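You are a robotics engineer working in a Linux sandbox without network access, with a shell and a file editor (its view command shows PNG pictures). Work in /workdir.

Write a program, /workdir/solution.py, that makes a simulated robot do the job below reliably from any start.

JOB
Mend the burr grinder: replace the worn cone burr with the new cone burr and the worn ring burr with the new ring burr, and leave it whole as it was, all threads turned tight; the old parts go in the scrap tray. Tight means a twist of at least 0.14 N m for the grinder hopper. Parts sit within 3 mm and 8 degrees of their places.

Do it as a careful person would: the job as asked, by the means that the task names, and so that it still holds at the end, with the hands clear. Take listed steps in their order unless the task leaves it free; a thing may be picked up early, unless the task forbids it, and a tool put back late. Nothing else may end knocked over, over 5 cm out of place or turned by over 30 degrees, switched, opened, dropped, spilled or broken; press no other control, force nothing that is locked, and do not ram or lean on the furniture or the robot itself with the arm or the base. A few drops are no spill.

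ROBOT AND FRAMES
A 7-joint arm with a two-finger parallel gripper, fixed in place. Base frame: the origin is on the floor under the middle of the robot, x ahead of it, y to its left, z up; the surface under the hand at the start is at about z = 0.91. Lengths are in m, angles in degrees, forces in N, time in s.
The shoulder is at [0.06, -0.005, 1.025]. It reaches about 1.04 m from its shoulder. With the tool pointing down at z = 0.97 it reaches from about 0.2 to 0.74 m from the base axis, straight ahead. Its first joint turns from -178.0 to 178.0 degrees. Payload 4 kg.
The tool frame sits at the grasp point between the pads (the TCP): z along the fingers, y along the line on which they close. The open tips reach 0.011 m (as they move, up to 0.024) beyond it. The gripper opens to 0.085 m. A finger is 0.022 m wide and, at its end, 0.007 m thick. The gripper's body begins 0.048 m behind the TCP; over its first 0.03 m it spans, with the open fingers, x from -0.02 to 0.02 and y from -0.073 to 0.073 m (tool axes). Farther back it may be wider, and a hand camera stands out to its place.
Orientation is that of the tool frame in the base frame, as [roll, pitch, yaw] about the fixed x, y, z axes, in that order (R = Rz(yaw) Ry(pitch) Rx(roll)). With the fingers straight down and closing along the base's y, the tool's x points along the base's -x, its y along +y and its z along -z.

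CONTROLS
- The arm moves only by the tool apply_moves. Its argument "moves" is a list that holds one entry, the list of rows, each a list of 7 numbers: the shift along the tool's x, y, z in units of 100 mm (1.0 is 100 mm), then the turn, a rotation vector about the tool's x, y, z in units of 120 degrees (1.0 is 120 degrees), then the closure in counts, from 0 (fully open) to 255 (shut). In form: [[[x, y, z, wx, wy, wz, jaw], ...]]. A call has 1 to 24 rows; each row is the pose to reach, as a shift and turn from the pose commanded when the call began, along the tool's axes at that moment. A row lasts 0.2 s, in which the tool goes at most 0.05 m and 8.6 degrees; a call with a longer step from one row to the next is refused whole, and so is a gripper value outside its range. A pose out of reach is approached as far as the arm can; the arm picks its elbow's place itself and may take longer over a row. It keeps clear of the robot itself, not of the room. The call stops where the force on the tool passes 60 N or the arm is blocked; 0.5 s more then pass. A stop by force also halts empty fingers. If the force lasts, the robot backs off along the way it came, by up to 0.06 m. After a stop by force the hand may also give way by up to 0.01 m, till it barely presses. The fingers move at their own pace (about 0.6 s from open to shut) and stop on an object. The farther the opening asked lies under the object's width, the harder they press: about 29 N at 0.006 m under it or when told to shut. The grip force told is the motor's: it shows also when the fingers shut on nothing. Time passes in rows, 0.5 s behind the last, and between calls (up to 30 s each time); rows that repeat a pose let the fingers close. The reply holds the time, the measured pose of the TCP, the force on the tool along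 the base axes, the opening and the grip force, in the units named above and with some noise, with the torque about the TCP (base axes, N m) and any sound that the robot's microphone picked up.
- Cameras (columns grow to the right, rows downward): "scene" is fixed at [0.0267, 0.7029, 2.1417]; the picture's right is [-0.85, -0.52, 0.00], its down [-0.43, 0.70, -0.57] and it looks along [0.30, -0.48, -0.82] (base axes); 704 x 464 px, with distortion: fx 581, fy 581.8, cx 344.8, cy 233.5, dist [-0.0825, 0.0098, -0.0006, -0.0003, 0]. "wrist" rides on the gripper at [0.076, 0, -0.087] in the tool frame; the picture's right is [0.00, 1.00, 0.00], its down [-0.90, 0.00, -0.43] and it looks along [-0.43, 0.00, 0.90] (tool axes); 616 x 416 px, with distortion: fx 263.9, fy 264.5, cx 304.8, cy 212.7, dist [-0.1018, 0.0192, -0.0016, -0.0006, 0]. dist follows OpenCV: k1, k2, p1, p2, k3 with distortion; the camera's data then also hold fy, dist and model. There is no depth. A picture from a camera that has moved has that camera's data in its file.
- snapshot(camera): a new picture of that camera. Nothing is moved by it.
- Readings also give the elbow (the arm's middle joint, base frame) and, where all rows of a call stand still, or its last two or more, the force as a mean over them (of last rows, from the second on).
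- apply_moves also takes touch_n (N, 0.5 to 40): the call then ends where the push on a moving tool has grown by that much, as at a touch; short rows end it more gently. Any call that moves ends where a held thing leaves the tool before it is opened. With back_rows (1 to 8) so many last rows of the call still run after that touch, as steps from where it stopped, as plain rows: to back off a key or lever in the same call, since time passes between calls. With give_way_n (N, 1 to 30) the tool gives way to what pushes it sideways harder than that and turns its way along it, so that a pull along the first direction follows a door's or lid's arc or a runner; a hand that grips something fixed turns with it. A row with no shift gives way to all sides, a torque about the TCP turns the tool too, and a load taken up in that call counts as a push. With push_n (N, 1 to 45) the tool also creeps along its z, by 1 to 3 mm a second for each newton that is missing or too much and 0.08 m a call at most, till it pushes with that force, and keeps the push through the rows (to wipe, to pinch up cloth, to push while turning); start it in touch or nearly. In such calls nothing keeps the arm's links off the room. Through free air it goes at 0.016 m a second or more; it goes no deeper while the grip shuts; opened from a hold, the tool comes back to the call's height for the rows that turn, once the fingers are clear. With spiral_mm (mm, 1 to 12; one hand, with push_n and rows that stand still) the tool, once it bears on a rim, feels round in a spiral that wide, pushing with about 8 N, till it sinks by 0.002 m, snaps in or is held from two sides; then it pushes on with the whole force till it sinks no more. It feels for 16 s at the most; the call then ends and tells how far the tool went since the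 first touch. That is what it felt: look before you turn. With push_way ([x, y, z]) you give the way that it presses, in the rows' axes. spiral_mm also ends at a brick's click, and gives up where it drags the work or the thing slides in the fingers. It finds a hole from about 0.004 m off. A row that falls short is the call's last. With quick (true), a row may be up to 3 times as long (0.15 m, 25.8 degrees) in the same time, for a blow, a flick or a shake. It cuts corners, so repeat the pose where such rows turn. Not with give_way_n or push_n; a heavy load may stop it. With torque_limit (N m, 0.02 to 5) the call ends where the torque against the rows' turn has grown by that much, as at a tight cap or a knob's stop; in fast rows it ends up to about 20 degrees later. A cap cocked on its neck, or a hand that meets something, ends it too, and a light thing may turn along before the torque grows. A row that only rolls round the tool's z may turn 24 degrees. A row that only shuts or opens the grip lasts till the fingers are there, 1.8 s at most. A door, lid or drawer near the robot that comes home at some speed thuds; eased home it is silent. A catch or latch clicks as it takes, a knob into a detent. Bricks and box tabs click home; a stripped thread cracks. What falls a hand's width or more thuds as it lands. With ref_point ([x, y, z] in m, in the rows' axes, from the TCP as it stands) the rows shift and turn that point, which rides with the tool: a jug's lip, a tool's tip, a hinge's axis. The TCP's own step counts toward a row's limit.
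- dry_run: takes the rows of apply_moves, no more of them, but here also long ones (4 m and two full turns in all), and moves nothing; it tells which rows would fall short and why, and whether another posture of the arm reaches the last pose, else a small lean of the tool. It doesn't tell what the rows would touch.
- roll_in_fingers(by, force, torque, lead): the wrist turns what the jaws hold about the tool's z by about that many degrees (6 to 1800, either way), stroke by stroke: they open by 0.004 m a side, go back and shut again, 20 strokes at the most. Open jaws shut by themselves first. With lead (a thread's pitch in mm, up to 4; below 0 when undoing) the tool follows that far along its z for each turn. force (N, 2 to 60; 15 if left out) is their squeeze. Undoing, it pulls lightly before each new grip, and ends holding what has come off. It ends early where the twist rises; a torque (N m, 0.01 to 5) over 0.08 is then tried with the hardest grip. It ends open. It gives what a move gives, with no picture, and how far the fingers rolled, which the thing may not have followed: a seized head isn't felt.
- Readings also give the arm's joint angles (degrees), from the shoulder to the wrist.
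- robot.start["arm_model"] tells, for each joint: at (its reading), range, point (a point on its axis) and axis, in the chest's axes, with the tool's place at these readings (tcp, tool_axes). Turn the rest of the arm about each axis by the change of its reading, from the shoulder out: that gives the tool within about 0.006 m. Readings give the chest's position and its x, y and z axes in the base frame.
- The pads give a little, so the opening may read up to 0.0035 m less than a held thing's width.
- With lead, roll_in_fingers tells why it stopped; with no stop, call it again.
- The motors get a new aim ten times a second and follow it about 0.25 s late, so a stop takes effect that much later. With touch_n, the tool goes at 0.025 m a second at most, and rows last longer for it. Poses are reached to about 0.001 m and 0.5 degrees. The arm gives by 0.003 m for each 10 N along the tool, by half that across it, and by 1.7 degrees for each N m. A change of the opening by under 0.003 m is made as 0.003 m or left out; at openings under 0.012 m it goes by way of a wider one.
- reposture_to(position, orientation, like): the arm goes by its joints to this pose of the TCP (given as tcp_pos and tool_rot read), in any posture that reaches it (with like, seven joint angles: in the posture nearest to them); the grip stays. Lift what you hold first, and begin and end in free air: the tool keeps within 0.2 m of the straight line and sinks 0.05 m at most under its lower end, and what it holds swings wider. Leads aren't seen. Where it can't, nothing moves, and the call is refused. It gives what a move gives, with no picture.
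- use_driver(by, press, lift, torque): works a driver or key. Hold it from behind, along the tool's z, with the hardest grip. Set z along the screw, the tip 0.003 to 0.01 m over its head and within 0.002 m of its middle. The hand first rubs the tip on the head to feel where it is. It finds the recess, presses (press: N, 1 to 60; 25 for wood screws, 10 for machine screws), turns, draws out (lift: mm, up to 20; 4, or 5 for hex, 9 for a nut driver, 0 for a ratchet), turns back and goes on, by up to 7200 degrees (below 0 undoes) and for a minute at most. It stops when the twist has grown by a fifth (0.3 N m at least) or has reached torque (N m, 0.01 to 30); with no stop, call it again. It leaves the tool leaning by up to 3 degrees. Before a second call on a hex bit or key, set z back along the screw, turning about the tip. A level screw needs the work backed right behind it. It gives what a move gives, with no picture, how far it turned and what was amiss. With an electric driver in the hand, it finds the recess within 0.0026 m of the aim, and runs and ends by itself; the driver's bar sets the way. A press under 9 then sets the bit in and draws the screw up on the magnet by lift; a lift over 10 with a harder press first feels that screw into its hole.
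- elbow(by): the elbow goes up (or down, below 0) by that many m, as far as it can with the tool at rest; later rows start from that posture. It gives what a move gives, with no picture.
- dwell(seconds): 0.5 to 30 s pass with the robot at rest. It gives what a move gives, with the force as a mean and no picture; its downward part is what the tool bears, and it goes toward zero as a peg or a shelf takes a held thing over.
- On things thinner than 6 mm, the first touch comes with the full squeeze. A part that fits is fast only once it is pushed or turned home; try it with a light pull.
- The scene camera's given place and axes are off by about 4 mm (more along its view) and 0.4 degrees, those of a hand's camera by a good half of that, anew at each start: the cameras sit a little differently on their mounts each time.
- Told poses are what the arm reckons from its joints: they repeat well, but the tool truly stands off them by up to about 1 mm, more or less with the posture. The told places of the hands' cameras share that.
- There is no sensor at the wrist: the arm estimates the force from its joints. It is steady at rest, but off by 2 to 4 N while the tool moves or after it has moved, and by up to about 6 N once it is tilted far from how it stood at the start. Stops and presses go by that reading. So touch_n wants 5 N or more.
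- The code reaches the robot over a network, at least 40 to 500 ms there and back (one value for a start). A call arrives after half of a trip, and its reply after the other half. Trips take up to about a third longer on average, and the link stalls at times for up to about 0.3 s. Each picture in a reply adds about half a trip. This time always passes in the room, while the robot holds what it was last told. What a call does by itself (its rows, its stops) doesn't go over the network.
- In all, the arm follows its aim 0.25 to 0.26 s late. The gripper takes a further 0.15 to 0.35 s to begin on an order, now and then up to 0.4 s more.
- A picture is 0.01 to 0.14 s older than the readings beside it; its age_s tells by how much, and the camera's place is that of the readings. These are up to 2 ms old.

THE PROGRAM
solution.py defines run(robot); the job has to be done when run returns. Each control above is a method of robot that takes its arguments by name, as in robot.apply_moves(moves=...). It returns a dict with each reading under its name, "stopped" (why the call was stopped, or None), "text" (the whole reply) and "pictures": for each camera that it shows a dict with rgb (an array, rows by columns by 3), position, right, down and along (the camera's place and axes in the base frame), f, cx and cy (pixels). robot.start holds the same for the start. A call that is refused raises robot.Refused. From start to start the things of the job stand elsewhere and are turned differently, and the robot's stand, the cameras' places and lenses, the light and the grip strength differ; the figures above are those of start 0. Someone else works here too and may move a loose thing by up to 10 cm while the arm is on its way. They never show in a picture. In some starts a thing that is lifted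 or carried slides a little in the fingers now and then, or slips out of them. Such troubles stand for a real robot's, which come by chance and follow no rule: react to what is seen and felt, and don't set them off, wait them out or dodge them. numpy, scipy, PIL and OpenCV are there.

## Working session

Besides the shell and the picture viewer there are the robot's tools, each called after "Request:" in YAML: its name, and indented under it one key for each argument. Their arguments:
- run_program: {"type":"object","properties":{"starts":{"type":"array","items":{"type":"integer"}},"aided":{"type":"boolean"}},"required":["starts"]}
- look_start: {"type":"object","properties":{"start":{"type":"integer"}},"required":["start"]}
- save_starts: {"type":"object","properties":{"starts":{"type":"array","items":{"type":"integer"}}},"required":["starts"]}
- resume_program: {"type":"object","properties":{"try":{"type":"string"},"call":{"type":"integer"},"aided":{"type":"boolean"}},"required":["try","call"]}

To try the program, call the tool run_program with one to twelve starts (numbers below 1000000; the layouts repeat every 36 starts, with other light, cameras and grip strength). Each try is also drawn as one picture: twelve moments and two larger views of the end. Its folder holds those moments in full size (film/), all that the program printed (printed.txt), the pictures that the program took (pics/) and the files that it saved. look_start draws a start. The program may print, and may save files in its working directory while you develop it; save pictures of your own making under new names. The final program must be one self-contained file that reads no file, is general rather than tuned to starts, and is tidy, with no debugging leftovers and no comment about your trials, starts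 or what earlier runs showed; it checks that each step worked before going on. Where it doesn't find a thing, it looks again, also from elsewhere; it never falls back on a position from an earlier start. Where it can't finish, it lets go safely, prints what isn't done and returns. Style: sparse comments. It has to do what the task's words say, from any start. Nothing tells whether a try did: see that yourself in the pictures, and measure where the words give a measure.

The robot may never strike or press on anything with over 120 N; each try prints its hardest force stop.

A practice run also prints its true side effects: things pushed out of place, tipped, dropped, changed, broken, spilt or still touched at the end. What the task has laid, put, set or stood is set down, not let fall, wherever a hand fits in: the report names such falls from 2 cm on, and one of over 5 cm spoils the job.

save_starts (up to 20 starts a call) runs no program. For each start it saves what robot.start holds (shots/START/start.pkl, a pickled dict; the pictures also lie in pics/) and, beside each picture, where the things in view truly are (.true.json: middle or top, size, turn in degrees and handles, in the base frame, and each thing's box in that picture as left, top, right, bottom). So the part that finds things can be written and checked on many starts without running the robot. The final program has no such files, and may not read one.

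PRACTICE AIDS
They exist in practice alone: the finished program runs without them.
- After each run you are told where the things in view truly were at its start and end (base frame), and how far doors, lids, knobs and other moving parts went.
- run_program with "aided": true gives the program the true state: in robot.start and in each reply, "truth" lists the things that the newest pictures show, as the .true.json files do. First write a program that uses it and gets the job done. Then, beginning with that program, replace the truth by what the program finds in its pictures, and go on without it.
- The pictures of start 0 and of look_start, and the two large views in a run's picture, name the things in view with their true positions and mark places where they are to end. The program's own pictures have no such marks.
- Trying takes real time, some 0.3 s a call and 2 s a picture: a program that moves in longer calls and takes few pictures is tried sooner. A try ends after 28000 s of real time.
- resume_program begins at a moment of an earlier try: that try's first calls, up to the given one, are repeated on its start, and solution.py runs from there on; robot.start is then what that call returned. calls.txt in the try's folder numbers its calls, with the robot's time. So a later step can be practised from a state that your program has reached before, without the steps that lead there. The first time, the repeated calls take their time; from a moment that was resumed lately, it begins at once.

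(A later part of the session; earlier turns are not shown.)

```bash
cd /workdir; cat dev/p4_scan.py
```

```text
# ---------------------------------------------------------------- finding loose parts

@dataclass(eq=False)
class Shape:
    """A solid of revolution. Upright, the TCP takes it at grip_height; lying, at its waist."""
    profile: tuple
    top: np.ndarray
    grip_height: float
    waist: float
    lying_tilt: float = 90.0

    @property
    def height(self):
        return self.profile[-1][0]

    @property
    def radius(self):
        return self.profile[0][1]

    @property
    def width(self):
        return 2 * self.profile[-1][1]

    def resting(self, xy, axis, level):
        """The pose in which the part's middle is over xy and it just touches the level."""
        side = np.hypot(axis[0], axis[1])
        lowest = min((z - self.height / 2) * axis[2] - r * side for z, r in self.profile)
        return Pose(self, at(xy, level - lowest), axis)

    def standing(self, foot, score=0.0):
        return Pose(self, foot + UP * self.height / 2, UP, score)


CONE = Shape(((0, 0.012), (0.008, 0.012), (0.024, 0.0073), (0.044, 0.007)), CONE_TOP, 0.050, 0.034, 97.0)
RING = Shape(((0, 0.022), (0.026, 0.022)), RING_RIM, 0.034, 0.013)
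HOPPER = Shape(((0, 0.0295), (0.078, 0.0295)), HOPPER_RIM, 0.052, 0.045)
AROUND = np.array([at(unit(a), 0) for a in range(0, 360, 20)])


def tipped(tilt, toward):
    return at(unit(toward) * np.sin(np.radians(tilt)), np.cos(np.radians(tilt)))


@dataclass
class Pose:
    shape: Shape
    middle: np.ndarray
    axis: np.ndarray
    score: float = 0.0

    @property
    def tilt(self):
        return float(np.degrees(np.arccos(np.clip(self.axis[2], -1, 1))))

    @property
    def foot(self):
        return self.middle - self.axis * self.shape.height / 2

    @property
    def rot(self):
        return spin(at(unit(heading(self.axis) + 90), 0) * self.tilt)

    @property
    def bottom(self):
        return self.hoops()[..., 2].min()

    def hoops(self, scale=1.0):
        return self.foot + np.array([AROUND * r * scale + UP * z for z, r in self.shape.profile]) @ self.rot.T

    def moved(self, rot, shift):
        return replace(self, middle=rot @ self.middle + shift, axis=rot @ self.axis)

    def plumb(self, level):
        """Upright on that level, under the same top."""
        return self.shape.standing(at(self.foot + self.axis * self.shape.height, level), self.score)

    def overlaps(self, other):
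        return np.linalg.norm(self.middle - other.middle) < 0.8 * (self.shape.radius + other.shape.radius)

    def reversed(self):
        return replace(self, axis=-self.axis)


def grown(mask, radius):
    return cv2.distanceTransform(np.uint8(~mask), cv2.DIST_L2, 5) <= radius


def opened(mask, radius):
    return grown(~grown(~mask, radius), radius)


def is_blue(tint):
    return tint[..., 2] - tint[..., 0] > 0.55


def is_red(tint):
    return (tint[..., 0] - tint[..., 1] > 0.33) & (tint[..., 1] - tint[..., 2] < 0.12)


def rustiness(tint):
    """From -1 to 1. The worn burrs are browner than the counter and yellower than the tray."""
    red, yellow = tint[..., 0] - tint[..., 1], tint[..., 1] - tint[..., 2]
    return np.clip(np.minimum(red - 0.1, yellow - 0.3 * red + 0.03) / 0.04, -1, 1)


def edges(image):
    """Squared gradients as complex numbers, so that a rise and a fall along the same line count alike."""
    down, right = np.gradient(blur(image, 0.8), axis=(0, 1))
    return np.atleast_3d((right + 1j * down) ** 2).sum(2)


def layers(area, lines):
    return np.float32(np.dstack([area, lines.real, lines.imag]))


class Evidence:
    """For each view, laid on one level: +1 where a part may be in the way, -1 where none is, and the edges.

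    ground(xy) gives the height of what a part rests on there, and whether that is uneven."""

    def __init__(self, views, grid, maps, shape, ground):
        self.views, self.grid, self.shape, self.ground = views, grid, shape, ground
        self.maps = []
        for view, area in zip(views, maps):
            lines = edges(sample(view.log, view.pixels(grid.points))) * view.sees(grid.points)
            self.maps.append(layers(area, lines / (np.abs(lines) + 0.01)))

    def template(self, pose, view):
        """What the view's layers are like round a part in that pose, and the cell at which that begins."""
        rim, cells = 0.009 / self.grid.step, self.grid.cells(view.onto(pose.hoops(), self.grid.z))
        corner = np.floor(cells.min((0, 1)) - rim)
        size = np.minimum(np.ceil(cells.max((0, 1)) + rim - corner), 300).astype(int)

        def filled(*outlines):
            image = np.zeros(size[::-1], np.uint8)
            for outline in outlines:
                cv2.fillConvexPoly(image, cv2.convexHull(np.int32((outline - corner) * 16)), 255, cv2.LINE_AA, 4)
            return np.float32(image) / 255

        inside = filled(*map(np.vstack, zip(cells, cells[1:])))
        away = cv2.distanceTransform(np.uint8(inside < 0.5), cv2.DIST_L2, 3)
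        shell = (away > rim * 0.35) & (away <= rim)
        lines = edges(inside) + edges(filled(cells[-1 if pose.axis @ (view.pos - pose.middle) > 0 else 0]))
        if pose.shape is RING:
            inside *= 1 - np.minimum(*map(filled, 0.87 * cells + 0.13 * cells.mean(1, keepdims=True)))
        area = (inside / max(inside.sum(), 1) - shell / max(shell.sum(), 1)) / 2
        return layers(area, 0.8 * lines / max(np.abs(lines).sum(), 1)), corner

    def match(self, pose, reach=0.0):
        """The shift of the pose, within reach, at which its silhouettes fit best, and how well."""
        slack, total, count = int(reach / self.grid.step), 0.0, 0.0
        for view, evidence in zip(self.views, self.maps):
            template, corner = self.template(pose, view)
            size = np.add(template.shape[1::-1], 2 * slack)
            window = cv2.warpAffine(evidence, np.c_[np.eye(2), slack - corner], tuple(size))
            total = total + (cv2.matchTemplate(window, template, cv2.TM_CCORR) if slack else np.vdot(window, template))
            count += view.sees(pose.middle)
        _, best, _, cell = cv2.minMaxLoc(np.atleast_2d(total / max(count, 2.0)))
        return (np.array(cell) - slack) * self.grid.step * 0.9, best

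    def slide(self, xy, axis, level):
        xy = xy + self.match(self.shape.resting(xy, axis, level), 0.016)[0]
        pose = self.shape.resting(xy, axis, level)
        return replace(pose, score=self.match(pose)[1])

    def refine(self, pose):
        """Adjusts place and tilt (and on uneven ground the height) by silhouettes and the top's outline."""
        level, uneven = self.ground(pose.middle)

        def moved(x):
            lift = abs(x[4]) if uneven else 0
            return self.shape.resting(x[:2], spin(pose.rot @ at(x[2:4], 0)) @ pose.axis, level + lift)

        def score(x):
            p = moved(x)
            top = sharpness(self.views, self.shape.top, p.foot, p.rot) if pose.tilt < 30 else 0
            return self.match(p)[1] + 0.5 * top

        free = 4 + uneven
        x, _ = climb(score, [*pose.middle[:2], 0, 0, 0.002][:free], np.array([0.0015, 0.0015, 5, 5, 0.003])[:free])
        return replace(moved(x), score=self.match(moved(x))[1])

    def fit(self, xy):
        """The pose near xy that explains the views best."""
        shape, (level, uneven) = self.shape, self.ground(xy)
        standing, sharp = self.slide(xy, UP, level), 0.0
        if shape is not CONE and standing.score > 0.1:
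            foot, sharp = fit_free(self.views, shape.top, standing.foot, 0.0075)
            standing, sharp = shape.standing(foot, 1 + sharp), sharp * (abs(foot[2] - level) < 0.010)
        if sharp > 0.67:
            return standing
        tilts = (20, 55, shape.lying_tilt, 125) if uneven else (shape.lying_tilt,)
        options = [max((self.slide(xy, tipped(tilt, a), level + 0.002 * uneven) for a in range(0, 360, 20)),
                       key=lambda p: p.score) for tilt in tilts] + [standing] * (shape is CONE)
        options = sorted(options, key=lambda p: -p.score)[:2 + uneven]
        best = max((self.refine(p) if p.score > 0.42 else p for p in options), key=lambda p: p.score)
        return standing if sharp > 0.56 and best.score < max(0.7, self.match(standing)[1] + 0.1) else best

    def poses(self, count=5):
        """A pose for each of the blobs that could be this part."""
        grid, radius = self.grid, self.shape.radius / self.grid.step
        level = grid.points + UP * 0.012
        mean = np.mean([sample(np.maximum(m[..., 0], 0), grid.cells(v.onto(level, grid.z)))
                        for v, m in zip(self.views, self.maps)], 0)
        blobs = blur(np.minimum(2.5 * blur(mean, 0.002 / grid.step) ** 2, 1), 0.8 * radius)
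        return [self.fit(grid.xy[cell]) for cell in peaks(blobs, int(radius), count) if blobs[cell] > 0.1]


class CounterScan:
    """The views of a round agree where they see the speckled counter itself."""

    def __init__(self, views, room):
        self.room, self.whole_views, self.views = room, views, [view.without(room.head.corners) for view in views]
        self.grid = grid = Grid(np.mean([v.pos for v in views], 0), 0.28, 0.00125)
        mm = 0.001 / grid.step
        details, logs, usable = zip(*(grid.texture(v) for v in self.views))
        unlike = np.full((len(views),) + grid.xy.shape[:2], np.nan, np.float32)
        for i, j in combinations(range(len(views)), 2):
            a, b, both = details[i], details[j], usable[i] & usable[j]
            gap, grain = blur((a - b) ** 2, 1.6), blur(a * a + b * b, 1.6)
            matching = both & (gap < 0.3 * grain)
            if matching.any():
                gap = (gap + 1e-4) / (np.minimum(grain, 2 * np.median(grain[matching])) + 1e-4)
                gap[~both] = np.nan
                unlike[i], unlike[j] = np.fmin(unlike[i], gap), np.fmin(unlike[j], gap)
        stones = [opened(blur(np.minimum(np.nan_to_num(gap, nan=1), 1), 2) < 0.45, 6 * mm) for gap in unlike]
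        self.maps, self.rust, self.backdrops, pads, trays, colours = [], [], [], [], [], []
        self.bare, matched = np.zeros_like(stones[0]), grown(np.any(stones, 0), 10 * mm)
        for view, gap, log, seen, stone in zip(views, unlike, logs, usable, stones):
            colours.append(np.median(log[stone] if stone.any() else log.reshape(-1, 3), 0))
            tint = blur(log, 0.8) - colours[-1]
            pad, tray, light = is_blue(tint), is_red(tint), tint.mean(2)
            pad &= grown(opened(pad, 8 * mm), 25 * mm)
            pad |= ~opened(~pad, 6 * mm) & (light > -0.3)
            tray &= grown(opened(tray, 8 * mm), 12 * mm)
            glare = grown(opened((light > 0.45) | (log.min(2) > np.log(245)), 12 * mm), 12 * mm) & (blur(light, 1.5) > 0.1)
            evidence = np.nan_to_num(np.clip((gap - 0.45) / 0.2, -1, 1))
            evidence[(evidence > 0) & glare] = 0
            evidence[grown(pad, 1.3 * mm) | tray] = -1
            body, head = (grid.silhouette(view, np.vstack([b.corners for b in blocks]))
                          for blocks in ((room.head, room.plate), (room.head,)))
            plain = grown(opened(np.abs(edges(log)) < 0.0025, 4 * mm), 2.5 * mm) | (light < -0.7)
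            plain = ~opened(~plain & grown(body, 12 * mm), 3.5 * mm)
            self.backdrops.append((grown(body, 5 * mm) & plain | head | glare & matched) & (evidence >= 0))
            self.rust.append(np.where(stone, -1, rustiness(tint)) * seen)
            self.maps.append(evidence)
            pads.append(pad)
            trays.append(tray)
            self.bare |= stone & ~grown(pad | tray, 3 * mm)
        self.pad, self.tray = (opened(np.any(masks, 0), 5 * mm) for masks in (pads, trays))
        self.covered = (np.mean(self.maps, 0) > 0.4) & ~self.bare
        self.stone_colour = np.median(colours, 0)

    def pad_share(self, xy, radius):
        return sample(np.uint8(self.pad), self.grid.cells(xy[:2] + AROUND[:, :2] * radius)).mean()

    def ground(self, xy):
        room, point = self.room, at(xy, COUNTER + 0.008)
        tops = [block for block in (room.plate, room.tray) if block and block.covers(point)]
        level = tops[0].top if tops else COUNTER + 0.004 * (self.pad_share(xy, 0.016) > 0.5)
        near = any(block.covers(point, 0.024) for block in (room.plate, room.tray) if block)
        return level, near or 0.05 < self.pad_share(xy, 0.018) < 0.95

    def evidence(self, part):
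        """The maps for one part: without what has another colour or is too large."""
        shape, step, maps = part.shape, self.grid.step, []
        widest, longest = 1.3 * shape.radius + 0.008, 1.9 * (shape.height + shape.radius) + 0.024
        for evidence, rust, backdrop in zip(self.maps, self.rust, self.backdrops):
            solid = np.where(evidence == 0, 1, evidence)
            if part.worn:
                solid = evidence = rust
            else:
                rusty = opened(rust > 0, 0.003 / step)
                solid, evidence = np.where(backdrop | rusty, -1, solid), np.where(rusty, -1, evidence * ~backdrop)
            solid = blur(solid, 0.0025 / step) > 0
            bulky = grown(opened(solid, widest / step), 0.45 * widest / step)
            _, labels, boxes, _ = cv2.connectedComponentsWithStats(np.uint8(opened(solid, 0.004 / step) & ~bulky))
            bulky |= (labels > 0) & (np.hypot(boxes[:, 2], boxes[:, 3]) > longest / step)[labels]
            maps.append(np.float32(np.where(bulky & (evidence > 0), 0, evidence)))
        return maps

    def poses(self, part):
        maps, deck = self.evidence(part), self.room.deck
        found = Evidence(self.views, self.grid, maps, part.shape, self.ground).poses()
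        if part.shape is RING:
            found += self.ring_on(self.tray if part.worn else self.pad)
        found = [pose for pose in found if not deck.covers(pose.middle, -0.005)]
        if apart(self.grid.xy.mean((0, 1)), deck.middle) < 0.08:
            found += [pose for pose in self.poses_on_deck(part, maps) if deck.covers(pose.middle)]
        return found

    def poses_on_deck(self, part, below):
        """Rust is warmer than any shadow on the pale deck, the hopper is darker, and steel is full of edges."""
        room, maps = self.room, []
        grid = Grid(room.axis, 0.13, 0.001, DECK)
        seat = np.vstack([at(room.axis, DECK + z) + 0.028 * AROUND for z in (0, 0.010)])
        for view, beyond in zip(self.whole_views, below):
            seen = room.deck.covers(grid.xy, -0.005) & view.sees(grid.points)
            if seen.sum() < 1000:
                return []
            log = np.log(view.colours(grid.points) + 3)
            grey = log.mean(2)
            tint = blur(log, 0.8) - np.median(log[seen & (grey >= np.median(grey[seen]))], 0)
            dark, warm = -tint.mean(2), tint[..., 1] - tint[..., 2]
            odd = warm + 0.1 * dark if part.worn else dark - 2 * np.maximum(warm, 0)
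            evidence = np.clip((odd - 0.33) / 0.08, -1, 1)
            if not part.worn and part.shape is not HOPPER:
                evidence = np.where(opened(np.abs(edges(log)) < 0.01, 4), -1, 1 - 0.6 * grid.silhouette(view, seat))
            maps.append(np.where(seen, evidence, sample(beyond, self.grid.cells(view.onto(grid.points, COUNTER)))))
        return Evidence(self.whole_views, grid, maps, part.shape, lambda xy: (DECK, True)).poses(4)

    def ring_on(self, area):
        """A ring takes on the colour of the pad or tray that it stands on, so only its rim shows."""
        places = self.grid.points[::2, ::2][grown(area, 0.012 / self.grid.step)[::2, ::2]] + UP * 0.003
        if not len(places):
            return []
        scores = np.concatenate([sharpness(self.views, circle(0.022, 0.026, 8), part)
                                 for part in np.array_split(places, len(places) // 1000 + 1)])
        foot, sharp = fit_free(self.views, RING_RIM, places[scores.argmax()], 0.003)
        return [RING.standing(foot, 1 + sharp)] if sharp > 0.63 else []

    def wide_end_up(self, pose):
        """The ring's bore narrows toward its foot."""
        def fit(p):
            facing = [p.axis @ (v.pos - p.middle) / np.linalg.norm(v.pos - p.middle) for v in self.whole_views]
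            return sum(abs(f) * sharpness([v], RING_BORES[int(f < 0)], p.foot, p.rot) for v, f in zip(self.whole_views, facing))
        return max(pose, pose.reversed(), key=fit)

    def dark_end_down(self, pose):
        """The hopper's foot is black, its tube is smoky."""
        ends = [0.0, 0.0]
        for view, (k, z) in product(self.whole_views, enumerate((0.012, 0.064))):
            wall = pose.foot + (AROUND * HOPPER.radius + UP * z) @ pose.rot.T
            facing = np.argsort(AROUND @ pose.rot.T @ (view.pos - pose.middle))[-4:]
            ends[k] += sample(view.soft, view.pixels(wall[facing])).mean() * view.sees(pose.middle)
        return pose if ends[0] <= ends[1] else pose.reversed()
```

```bash
cd /workdir; cat dev/p5_room.py; cat dev/tail.py dev/x_drop.py
```

```text
# ---------------------------------------------------------------- the room

@dataclass(eq=False)
class Part:
    name: str
    shape: Shape
    worn: bool = False
    fitted: bool = False
    pose: Pose = None
    steady: bool = False
    missed: Pose = None
    failed_grips: list = field(default_factory=list)


@dataclass
class Block:
    """A box, or a cylinder about its z."""
    middle: np.ndarray
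    half: tuple
    rot: np.ndarray
    round: bool = False

    @property
    def top(self):
        return self.middle[2] + self.half[2]

    @property
    def corners(self):
        return self.middle + np.array(list(product((-1, 1), repeat=3))) * self.half @ self.rot.T

    def gap(self, points):
        local = np.abs((points - self.middle) @ self.rot)
        if self.round:
            local[..., 0], local[..., 1] = np.hypot(local[..., 0], local[..., 1]), 0
        return np.linalg.norm(np.maximum(local - self.half, 0), axis=-1)

    def covers(self, xy, margin=0.0):
        local = np.abs((xy[..., :2] - self.middle[:2]) @ self.rot[:2, :2])
        return (local < np.add(self.half[:2], margin)).all(-1)


def fit_rectangle(grid, evidence, half, margin, yaws):
    """Score, middle and yaw of the rectangle that has the most evidence inside and the least round it."""
    count = int((np.hypot(*half) + 1.5 * margin) / grid.step)
    offsets = np.dstack(np.meshgrid(*[np.arange(-count, count + 1) * grid.step] * 2))
    fits = []
    for yaw in yaws:
        beyond = (np.abs(offsets @ axes(yaw)) - half).max(-1)
        inside, rim = beyond < 0, (beyond >= 0) & (beyond < margin)
        weights = np.float32(inside / inside.sum() - rim / rim.sum()) / 2
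        scores = cv2.filter2D(np.float32(evidence), -1, weights, borderType=cv2.BORDER_CONSTANT)
        _, best, _, (column, row) = cv2.minMaxLoc(scores)
        fits.append((best, grid.xy[row, column], yaw))
    return max(fits, key=lambda fit: fit[0])


def occupied(stances, width, load=None):
    """The middles, at each stance, and the radii of spheres that fill the hand and its load."""
    spheres = hand_spheres(width)
    if load:
        hoops = load.hoops().reshape(-1, 3)
        spheres = np.vstack([np.c_[hoops, np.full(len(hoops), 0.001)], spheres])
    return np.array([s.pos + spheres[:, :3] @ s.rot.T for s in stances]), spheres[:, 3]


class Room:
    """What is known of the counter and the things on it."""

    def __init__(self, parts):
        self.parts = parts
        self.grid = Grid(SHOULDER + [0.3, 0, 0], 0.75, 0.004)
        self.bare = np.zeros(self.grid.xy.shape[:2], bool)
        self.covered = self.bare.copy()
        self.axis = self.yaw = self.leaflet = self.tray = self.walls = self.stone_colour = None

    def beside(self, back, left):
        return self.axis + axes(self.yaw) @ [back, left]

    def place_grinder(self, axis, yaw):
        self.axis, self.yaw = axis[:2], yaw
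        for part in self.parts:
            if part.fitted:
                part.pose = part.shape.standing(at(axis, DECK))

    @property
    def deck(self):
        return Block(at(self.axis, DECK - 0.075), (0.0625, 0.058, 0.075), turned(self.yaw))

    @property
    def head(self):
        return Block(at(self.axis, DECK - 0.025), (0.0625, 0.058, 0.025), turned(self.yaw))

    @property
    def plate(self):
        return Block(at(self.beside(-0.0125, 0), COUNTER + 0.006), (0.078, 0.062, 0.006), turned(self.yaw))

    def note(self, scan):
        cells = scan.grid.cells(self.grid.points)
        self.bare |= opened(sample(np.uint8(scan.bare), cells) > 0, 2)
        self.bare &= sample(np.uint8(scan.pad), cells) == 0
        self.covered |= sample(np.uint8(scan.covered), cells) > 0
        self.stone_colour = scan.stone_colour
        # No wall runs through the counter that was seen, just in front of it, behind the grinder or by the robot.
        counter = self.grid.xy[opened(self.bare, 2)]
        self.walls = ConvexHull(np.vstack([counter, counter - 0.12 * unit(self.yaw), self.beside(0.18, 0),
                                           SHOULDER[:2] + 0.22 * AROUND[:, :2]])).equations

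    def indoors(self, points):
        """The distance to the nearest place where a wall could be."""
        return -(points[..., :2] @ self.walls[:, :2].T + self.walls[:, 2]).max(-1)

    def inward(self, xy):
        """The nearest place at which the hand can turn right round."""
        xy = xy[:2]
        for _ in range(12):
            excess = self.walls[:, :2] @ xy + self.walls[:, 2] + 0.118
            xy = xy - self.walls[excess.argmax(), :2] * max(excess.max(), 0)
        return xy

    def find_leaflet(self):
        """The leaflet stands behind the grinder and leans back from its lower edge."""
        back = (self.grid.xy - self.axis) @ unit(self.yaw)
        evidence = np.where(self.bare, -1.0, self.covered * (back > 0.06) * (back < 0.32))
        evidence[self.deck.covers(self.grid.xy, 0.03)] = 0
        _, middle, yaw = fit_rectangle(self.grid, evidence, (0.07, 0.21), 0.03, self.yaw + np.arange(-24, 25, 2))
        rot = turned(yaw) @ spin([0, 26, 0])
        edge = at(middle - 0.075 * unit(yaw), COUNTER)
        sideways = np.arange(0.13, 0.31, 0.004)
        ends = []
        for side in (-1, 1):
            behind = middle - 0.04 * unit(yaw) + np.outer(side * sideways, unit(yaw + 90))
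            bare = sample(np.uint8(self.bare), self.grid.cells(behind)) > 0
            ends.append(side * (sideways[~bare].max(initial=0.13) + 0.008))
        self.leaflet = Block(edge + rot @ [0.08, np.mean(ends), 0.15], (0.08, np.ptp(ends) / 2, 0.15), rot)

    def find_tray(self, views):
        """Updates the tray if these views show it, and tells whether they do."""
        grid = Grid(np.mean([v.pos for v in views], 0), 0.26, 0.002, COUNTER + 0.026)
        seen = np.array([v.sees(grid.points) for v in views])
        red = np.array([is_red(sample(v.soft, v.pixels(grid.points)) - self.stone_colour) for v in views])
        evidence = ((2 * red - 1) * seen).sum(0) / np.maximum(seen.sum(0), 1)
        score, middle, yaw = fit_rectangle(grid, evidence, (0.070, 0.060), 0.015, np.arange(0, 180, 3))
        if score < 0.77:
            return False
        self.tray = Block(at(middle, COUNTER + 0.002), (0.067, 0.057, 0.002), turned(yaw))
        return True

    def find_parts(self, scan, parts):
        """Updates the poses of those of the parts that the scan shows, and returns these."""
        finds = [(pose, part) for part in parts for pose in scan.poses(part) if pose.score > 0.62]
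        taken, seen = [p.pose for p in self.parts if p not in parts and not p.fitted], []
        for pose, part in sorted(finds, key=lambda find: -find[0].score):
            if part in seen or any(pose.overlaps(other) for other in taken):
                continue
            if part.shape is not CONE:
                pose = scan.wide_end_up(pose) if part.shape is RING else scan.dark_end_down(pose)
            part.steady = pose.tilt < 10 and not 0.05 < scan.pad_share(pose.foot, part.shape.radius + 0.005) < 0.95
            level = scan.ground(pose.foot)[0] if pose.foot[2] < DECK - 0.02 else pose.foot[2]
            part.pose = pose.plumb(level) if part.steady else pose
            taken.append(pose)
            seen.append(part)
        return seen

    def tray_under(self, view, xy):
        floor = at(xy, COUNTER + 0.004) + np.vstack([AROUND * radius for radius in (0.008, 0.016, 0.022)])
        floor = floor[view.sees(floor)]
        return len(floor) < 5 or is_red(sample(view.soft, view.pixels(floor)) - self.stone_colour).mean() > 0.35

    def blocks(self, ignore):
        found = [self.deck, Block(at(self.axis, DECK), (0.0255, 0, 0.010), np.eye(3), True),
                 Block(at(self.axis, DECK), (0.004, 0, 0.018), np.eye(3), True), self.plate]
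        if self.leaflet:
            found.append(self.leaflet)
        if self.tray:
            tray = self.tray
            found += [Block(tray.middle + tray.rot @ place * side, half, tray.rot) for side in (-1, 1) for place, half in
                      (((0.0685, 0, 0), (0.002, 0.060, 0.026)), ((0, 0.0585, 0), (0.070, 0.002, 0.026)))]
        return found + [Block(p.pose.middle, (p.shape.radius, 0, p.shape.height / 2), p.pose.rot, True)
                        for p in self.parts if p.pose and p is not ignore]

    def gaps(self, stances, width, load=None, ignore=None):
        """For each stance, how clear of all things each sphere of the hand and each point of its load is."""
        points, radii = occupied(stances, width, load)
        gaps = np.min([block.gap(points) for block in self.blocks(ignore)], 0)
        return np.where(radii > 0.01, np.minimum(gaps, points[..., 2] - COUNTER), gaps) - radii

    def wall_gaps(self, stances, width):
        points, radii = occupied(stances, width)
        return (self.indoors(points) - radii).min(1)

    def cramp(self, stances, width, load=None, ignore=None):
        """A cost for each stance: zero with room to spare, 100 or more where the hand would touch."""
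        gaps = self.gaps(stances, width, load, ignore)
        return ((np.maximum(0, 1 - gaps / 0.025) ** 2).sum(1) + 100 * (gaps.min(1) < -0.0005)
                + 1000 * np.maximum(0, 0.015 - self.wall_gaps(stances, width)))

    def best_grip(self, part):
        """Cost, stance, width between the pads and opening of the best way to take the part."""
        ways, options = list(grips(part)), []
        for width, spare in product({way[1] for way in ways}, (0.024, 0.013)):
            stances, costs = zip(*((stance, cost) for stance, w, cost in ways if w == width))
            opening = min(width + spare, FULL_OPENING)
            costs = costs + self.cramp(stances, opening, ignore=part) + 15 * (spare < 0.02)
            options.append((costs.min(), stances[costs.argmin()], width, opening))
        return min(options, key=lambda option: option[0])

    def roomy_spots(self, near, ignore):
        """Bare places well away from other things, with a cost for each, the best first."""
        step = self.grid.step
        edge = cv2.distanceTransform(np.uint8(~opened(~self.bare, 0.008 / step)), cv2.DIST_L2, 5)[::3, ::3] * step
        points = self.grid.points[::3, ::3]
        space = np.min([b.gap(points + UP * z) for b in self.blocks(ignore) for z in (0.02, 0.14)], 0)
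        reach = np.linalg.norm(points[..., :2] - SHOULDER[:2], axis=-1)
        merit = (2 * np.minimum(edge, 0.06) + np.minimum(space, 0.11) - np.abs(reach - np.clip(reach, 0.30, 0.56))
                 - 0.25 * np.linalg.norm(points[..., :2] - near[:2], axis=-1))
        merit[(edge < 0.035) | (space < 0.045) | (self.indoors(points) < 0.11) | (reach < 0.24) | (reach > 0.64)] = -1
        return [(points[cell][:2], -60 * merit[cell]) for cell in peaks(merit, 2, 10) if merit[cell] > -1]


# ---------------------------------------------------------------- choosing grips

def righting_tilt(axis_in_tool):
    """The tool's tilt at which a held part stands upright."""
    axis = FLIP @ axis_in_tool
    return unit(heading(axis) - 90) * np.degrees(np.arccos(np.clip(axis[2], -1, 1)))


def can_right(tilt):
    return abs(tilt[0]) < 35 and -38 < tilt[1] < 72


def grip_options(part):
    """Point, yaw, pitch, width between the pads and cost. Askew, the closing fingers turn a lying part their way."""
    pose, shape = part.pose, part.shape
    if pose.tilt < 40 or pose.tilt > 140:
        up = pose if pose.tilt < 90 else pose.reversed()
        point = up.foot + up.axis * (shape.grip_height - PAD)
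        pitches = (-30,) if pose.tilt > 90 and not part.worn else (0, -15, -30)
        return [(point, yaw, pitch, shape.width, abs(pitch) / 8 + 10 * abs(unit(yaw + 90) @ pose.axis[:2]))
                for yaw, pitch in product(range(0, 360, 10), pitches)]
    point, back = pose.foot + pose.axis * shape.waist, heading(pose.axis)
    options = [(point, back + side + skew, pitch, shape.width, abs(pitch) / 30 + abs(skew) / 2)
               for side, skew, pitch in product((0, 180), (0, -25, 25), (-42, -32, -22, 0, 20, 56))]
    if shape is not HOPPER:
        options += [(pose.middle, back + side + skew, pitch, shape.height, 12 + abs(skew) / 2)
                    for side, skew, pitch in product((90, 270), (0, -15, 15), (-40, -25, 0, 30))]
    return options


def grips(part):
    """Ways to take a part: the tool's stance, the width between the pads, and a cost."""
    pose = part.pose
    for point, yaw, pitch, width, cost in grip_options(part):
        stance = Stance.facing(point, yaw, (0, pitch))
        stance = replace(stance, pos=point - PAD * stance.rot[:, 2])
        tips = stance.pos + np.array([(x, 0, finger_length(width)) for x in (-0.011, 0.011)]) @ stance.rot.T
        stance = stance.raised(max(0, pose.bottom + 0.0015 - tips[:, 2].min()))
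        if not part.worn and pose.tilt < 140 and not can_right(righting_tilt(stance.rot.T @ pose.axis)):
            cost += 8
        cost += 12 * sum(apart(old.pos, stance.pos) < 0.02 and abs(wrap(old.yaw - stance.yaw)) < 35
                         and old.tilt == stance.tilt for old in part.failed_grips)
        if 12 < stance.twist < 348:
            yield stance, width, cost + abs(stance.lean) / 3 + abs(stance.twist - 180) * (0.002 + abs(pitch) / 4000)


# ======================================================== development tracing
import pickle as _pickle, time as _time, traceback as _tb
_LOG = []
_TRUTH = {}
_REC = []
_NAMES = {'hopper': 'grinder hopper'}
_STATE = {'clock': 0.0, 'depth': 0, 'n': 0}
def _say(*a):
    _LOG.append('%4d %6.1f ' % (_STATE['n'], _STATE['clock']) + '  ' * _STATE['depth'] + ' '.join(str(x) for x in a))
def _mm(v): return np.round(np.asarray(v, float) * 1000, 1).tolist()
class _Proxy:
    def __init__(s, robot):
        s._r = robot; s.Refused = robot.Refused; s.start = robot.start; s._note('start', {}, robot.start)
    def _note(s, name, kw, r):
        _STATE['clock'] = r.get('clock', _STATE['clock'])
        for t in r.get('truth') or []:
            if 'centre' in t and 'size' in t:
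                o = _TRUTH.get(t['name'])
                if o and t['name'] in ('burr grinder', 'grinder leaflet', 'scrap tray', 'spares pad') and (np.linalg.norm(np.subtract(o['centre'], t['centre'])) > 0.0019 or abs(wrap(o['yaw'] - t['yaw'])) > 1.5):
                    _say('!! MOVED', t['name'], o['centre'], o['yaw'], '->', t['centre'], t['yaw'])
                _TRUTH[t['name']] = t
        c = dict(r)
        if name != 'start' and c.get('pictures'): c['pictures'] = {k: {a: b for a, b in p.items() if a != 'rgb'} for k, p in c['pictures'].items()}
        _REC.append((name, kw, c))
        st = r.get('stopped')
        if st or name == 'roll_in_fingers': _say('.', name, {k: v for k, v in kw.items() if k != 'moves'}, (st or '')[:75].replace('stopped in ', ''), _mm(r['tcp_pos']), r.get('fingers rolled', ''))
        for k in r:
            if ('sound' in k or 'hear' in k) and r[k]: _say('!! SOUND', r[k])
    def __getattr__(s, name):
        def call(**kw):
            _STATE['n'] += 1
            r = getattr(s._r, name)(**kw); s._note(name, kw, r); return r
        return call
def _vs(part):
    p = part.pose; t = _TRUTH.get(_NAMES.get(part.name, part.name))
    o = '%s %s tilt %.0f>%.0f sc %.2f %s' % (part.name, _mm(p.middle), p.tilt, heading(p.axis), p.score, 'steady' if part.steady else '')
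    return o + (' err %s true tilt %s yaw %s' % (_mm(p.middle - t['centre']), t['tilt'], t['yaw']) if t else '')
def _trace(cls, name, after=None, enter=False):
    f = getattr(cls, name)
    def g(self, *a, **k):
        if enter: _say(name, *[x.name if isinstance(x, Part) else '' for x in a])
        _STATE['depth'] += enter
        try: r = f(self, *a, **k)
        except Exception as e:
            if not getattr(e, 'told', 0): e.told = 1; _say('!! %s in %s: %s' % (type(e).__name__, name, e))
            raise
        finally: _STATE['depth'] -= enter
        if after: _say('  ' * enter + name + ':', after(self, r, *a))
        return r
    setattr(cls, name, g)
def _G(j, p): return _mm((np.asarray(p)[:2] - j.room.axis) @ axes(j.room.yaw))
def _st(j): g = j.hand.goal; return 'G%s z%.1f twist %.0f tilt %s w%.1f' % (_G(j, j.hand.pos), j.hand.pos[2] * 1000, g.twist, np.round(g.tilt).tolist(), j.hand.width * 1000)
def _gr(j):
    t = _TRUTH.get('burr grinder')
    return '%s yaw %.1f' % (_mm(j.room.axis), j.room.yaw) + (' err %s %.1f' % (_mm(j.room.axis - t['centre'][:2] - 0.0125 * unit(t['yaw'] + 90)), wrap(j.room.yaw - t['yaw'] - 90)) if t else '')
def _lf(j):
    t = _TRUTH.get('grinder leaflet'); b = j.room.leaflet; e = b.middle - b.rot @ [0.08, 0, 0.15]
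    return 'edge G%s half %.0f' % (_G(j, e), b.half[1] * 1000) + (' vs true centre %s yaw err %.0f' % (_mm((e[:2] - t['centre'][:2]) @ axes(t['yaw'] + 90)), wrap(heading(b.rot[:, 0]) - t['yaw'] - 90)) if t else '')
for _n in ('take_off_hopper', 'scrap', 'fit_burr', 'fit_hopper', 'recover', 'let_go', 'find', 'unscrew', 'seek_tray'): _trace(Job, _n, None, True)
_trace(Job, 'find_grinder', lambda j, r: _gr(j), True)
_trace(Job, 'look_around', lambda j, r: _lf(j), True)
_trace(Job, 'survey', lambda j, r, *a: 'at G%s z%.0f ' % (_G(j, j.hand.pos), j.hand.pos[2] * 1000) + ''.join('\n' + ' ' * 20 + _vs(p) for p in r))
_trace(Job, 'take', lambda j, r, *a: _st(j) + ' lean %.1f' % j.hand.goal.lean + ' load %s' % _mm(j.hand.load.foot), True)
_trace(Job, 'set_aside', lambda j, r: _st(j), True)
_trace(Job, 'lower', lambda j, r, s: '%s %s miss %.1f' % (r, _st(j), (j.hand.pos[2] - s.pos[2]) * 1000))
def _inhand(j):
    t = _TRUTH.get(_NAMES.get(j.held.name, j.held.name)); g = _TRUTH.get('burr grinder')
    return ' true: off %s h %.1f tilt %s yaw %s' % (_mm(np.subtract(t['centre'][:2], g['centre'][:2]) - 0.0125 * unit(g['yaw'] + 90)), (t['foot_top_z'][0] - DECK) * 1000, t['tilt'], t['yaw']) if t and g else ''
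_trace(Job, 'onto_seat', lambda j, r, *a: '%s h %.1f' % (_st(j), j.height_on_seat() * 1000) + (_inhand(j) if 'truth' in j.robot.start and j.hand.look() else ''))
_trace(Hand, 'press', lambda h, r, *a: '%s z %.1f yaw %.1f f %s t %s' % (a, h.pos[2] * 1000, h.stance.yaw, np.round(h.now['contact_force'], 1).tolist(), np.round(h.now['ft_torque'], 2).tolist()))
_trace(Job, 'cross', lambda j, r, g: _st(j) + ' wall %.0f j1 %.0f j3 %.0f' % (j.room.wall_gaps([g], j.hand.width)[0] * 1000, *j.hand.now['joint angles'][0:3:2]))
_trace(Hand, 'plain_posture', lambda h, r, *a: h.now['joint angles'])
_trace(Job, 'work_in', lambda j, r, *a: '%s %s h %.1f' % (r, _st(j), j.height_on_seat() * 1000))
_trace(Job, 'centre_seat', lambda j, r: _gr(j))
_trace(Job, 'follow_grinder', lambda j, r: _gr(j))
_trace(Job, 'feel_for', lambda j, r, p: '%s %s' % (r if r is None else round(r * 1000, 1), (j.hand.look() if 'truth' in j.robot.start else 0, _vs(p))[1]))
_trace(Job, 'lifts_off', lambda j, r: r)
_trace(Room, 'tray_under', lambda j, r, *a: r)
_trace(Room, 'find_tray', lambda m, r, *a: '%s ' % r + ((lambda t: 'err %s %.0f' % (_mm(m.tray.middle[:2] - t['centre'][:2]), wrap(heading(m.tray.rot[:, 0]) - t['yaw'], 180)) if t else '')(_TRUTH.get('scrap tray')) if r else ''))
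_run = run
def run(robot):
    try: (globals().get('experiment') or _run)(_Proxy(robot))
    except Exception: _say(_tb.format_exc()); print(_tb.format_exc()[-700:])
    finally:
        open('trace.txt', 'w').write('\n'.join(_LOG) + '\n')
        if not globals().get('_REPLAY'): _pickle.dump(_REC, open('rec.pkl', 'wb'))
        print(_STATE['n'], 'calls', '|'.join(l[l.index('!!'):][:90] for l in _LOG if '!!' in l)[:600])
# practice only: lets parts go on the way to exercise the recovery
def experiment(robot):
    rng = np.random.default_rng(int(abs(sum(robot.start['joint angles'])) * 1000 + robot.start['pictures']['scene']['rgb'].sum()) + _SEED)
    left = dict(_DROPS); jobs = []; plan = {}
    init = Job.__init__
    def init2(self, r): init(self, r); jobs.append(self)
    Job.__init__ = init2
    go = Hand.go
    def go2(hand, goal, step=0.035, via=()):
        j = jobs[0]
        if hand.load and left.get(j.held.name) and plan.get('armed'):
            lift = not len(via) and goal.pos[2] > hand.pos[2] + 0.02 and apart(goal.pos, hand.pos) < 0.003
            if lift and rng.random() < 0.25 or len(via) > 1:
                way = [*via, goal]; ends = [hand.stance] + way
                poses = sum([hand.leg(a, b, step) for a, b in zip(ends, ends[1:])], [])
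                k = len(poses) - 1 if lift else int(len(poses) * rng.random() ** _BIAS) - 1; k = max(k, 0); poses = poses[:k + 4]
                if len(poses) <= 24:
                    left[j.held.name] -= 1; plan['armed'] = False
                    jaw = int(255 * (1 - min(hand.width + 0.012, 0.085) / 0.0851))
                    rows = [[*map(float, hand.aim_rot.T @ (p - hand.aim_pos) * 10), *map(float, rotvec(hand.aim_rot.T @ r) / 120), 255 if i < k else jaw] for i, (p, r) in enumerate(poses)]
                    hand.now = robot.apply_moves(moves=[rows]); hand.resync(); hand.load = None; hand.jaw = jaw
                    robot.dwell(seconds=2)
                    _say('!! DROP', j.held.name, _st(j))
                    raise Mishap('dropped on purpose')
        return go(hand, goal, step, via)
    Hand.go = go2
    def arm(name, when=lambda *a: True):
        f = getattr(Job, name)
        def g(self, *a):
            plan['armed'] = when(self, *a)
            try: return f(self, *a)
            finally: plan['armed'] = False
        setattr(Job, name, g)
    arm('onto_seat'); arm('scrap'); arm('take_off_hopper', lambda j: left.get('hopper', 0) > 1)
    find = Job.find; plan['flip'] = rng.random() < _FLIP
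    def find2(self, part):
        r = find(self, part)
        if part is self.ring and plan['flip'] and part.pose.tilt < 10:
            plan['flip'] = False; part.pose, part.steady = part.pose.reversed(), False; _say('!! FLIP')
        return r
    Job.find = find2
    for n in _SKIP: setattr(Job, n, lambda self, *a: None)
    _run(robot)
```

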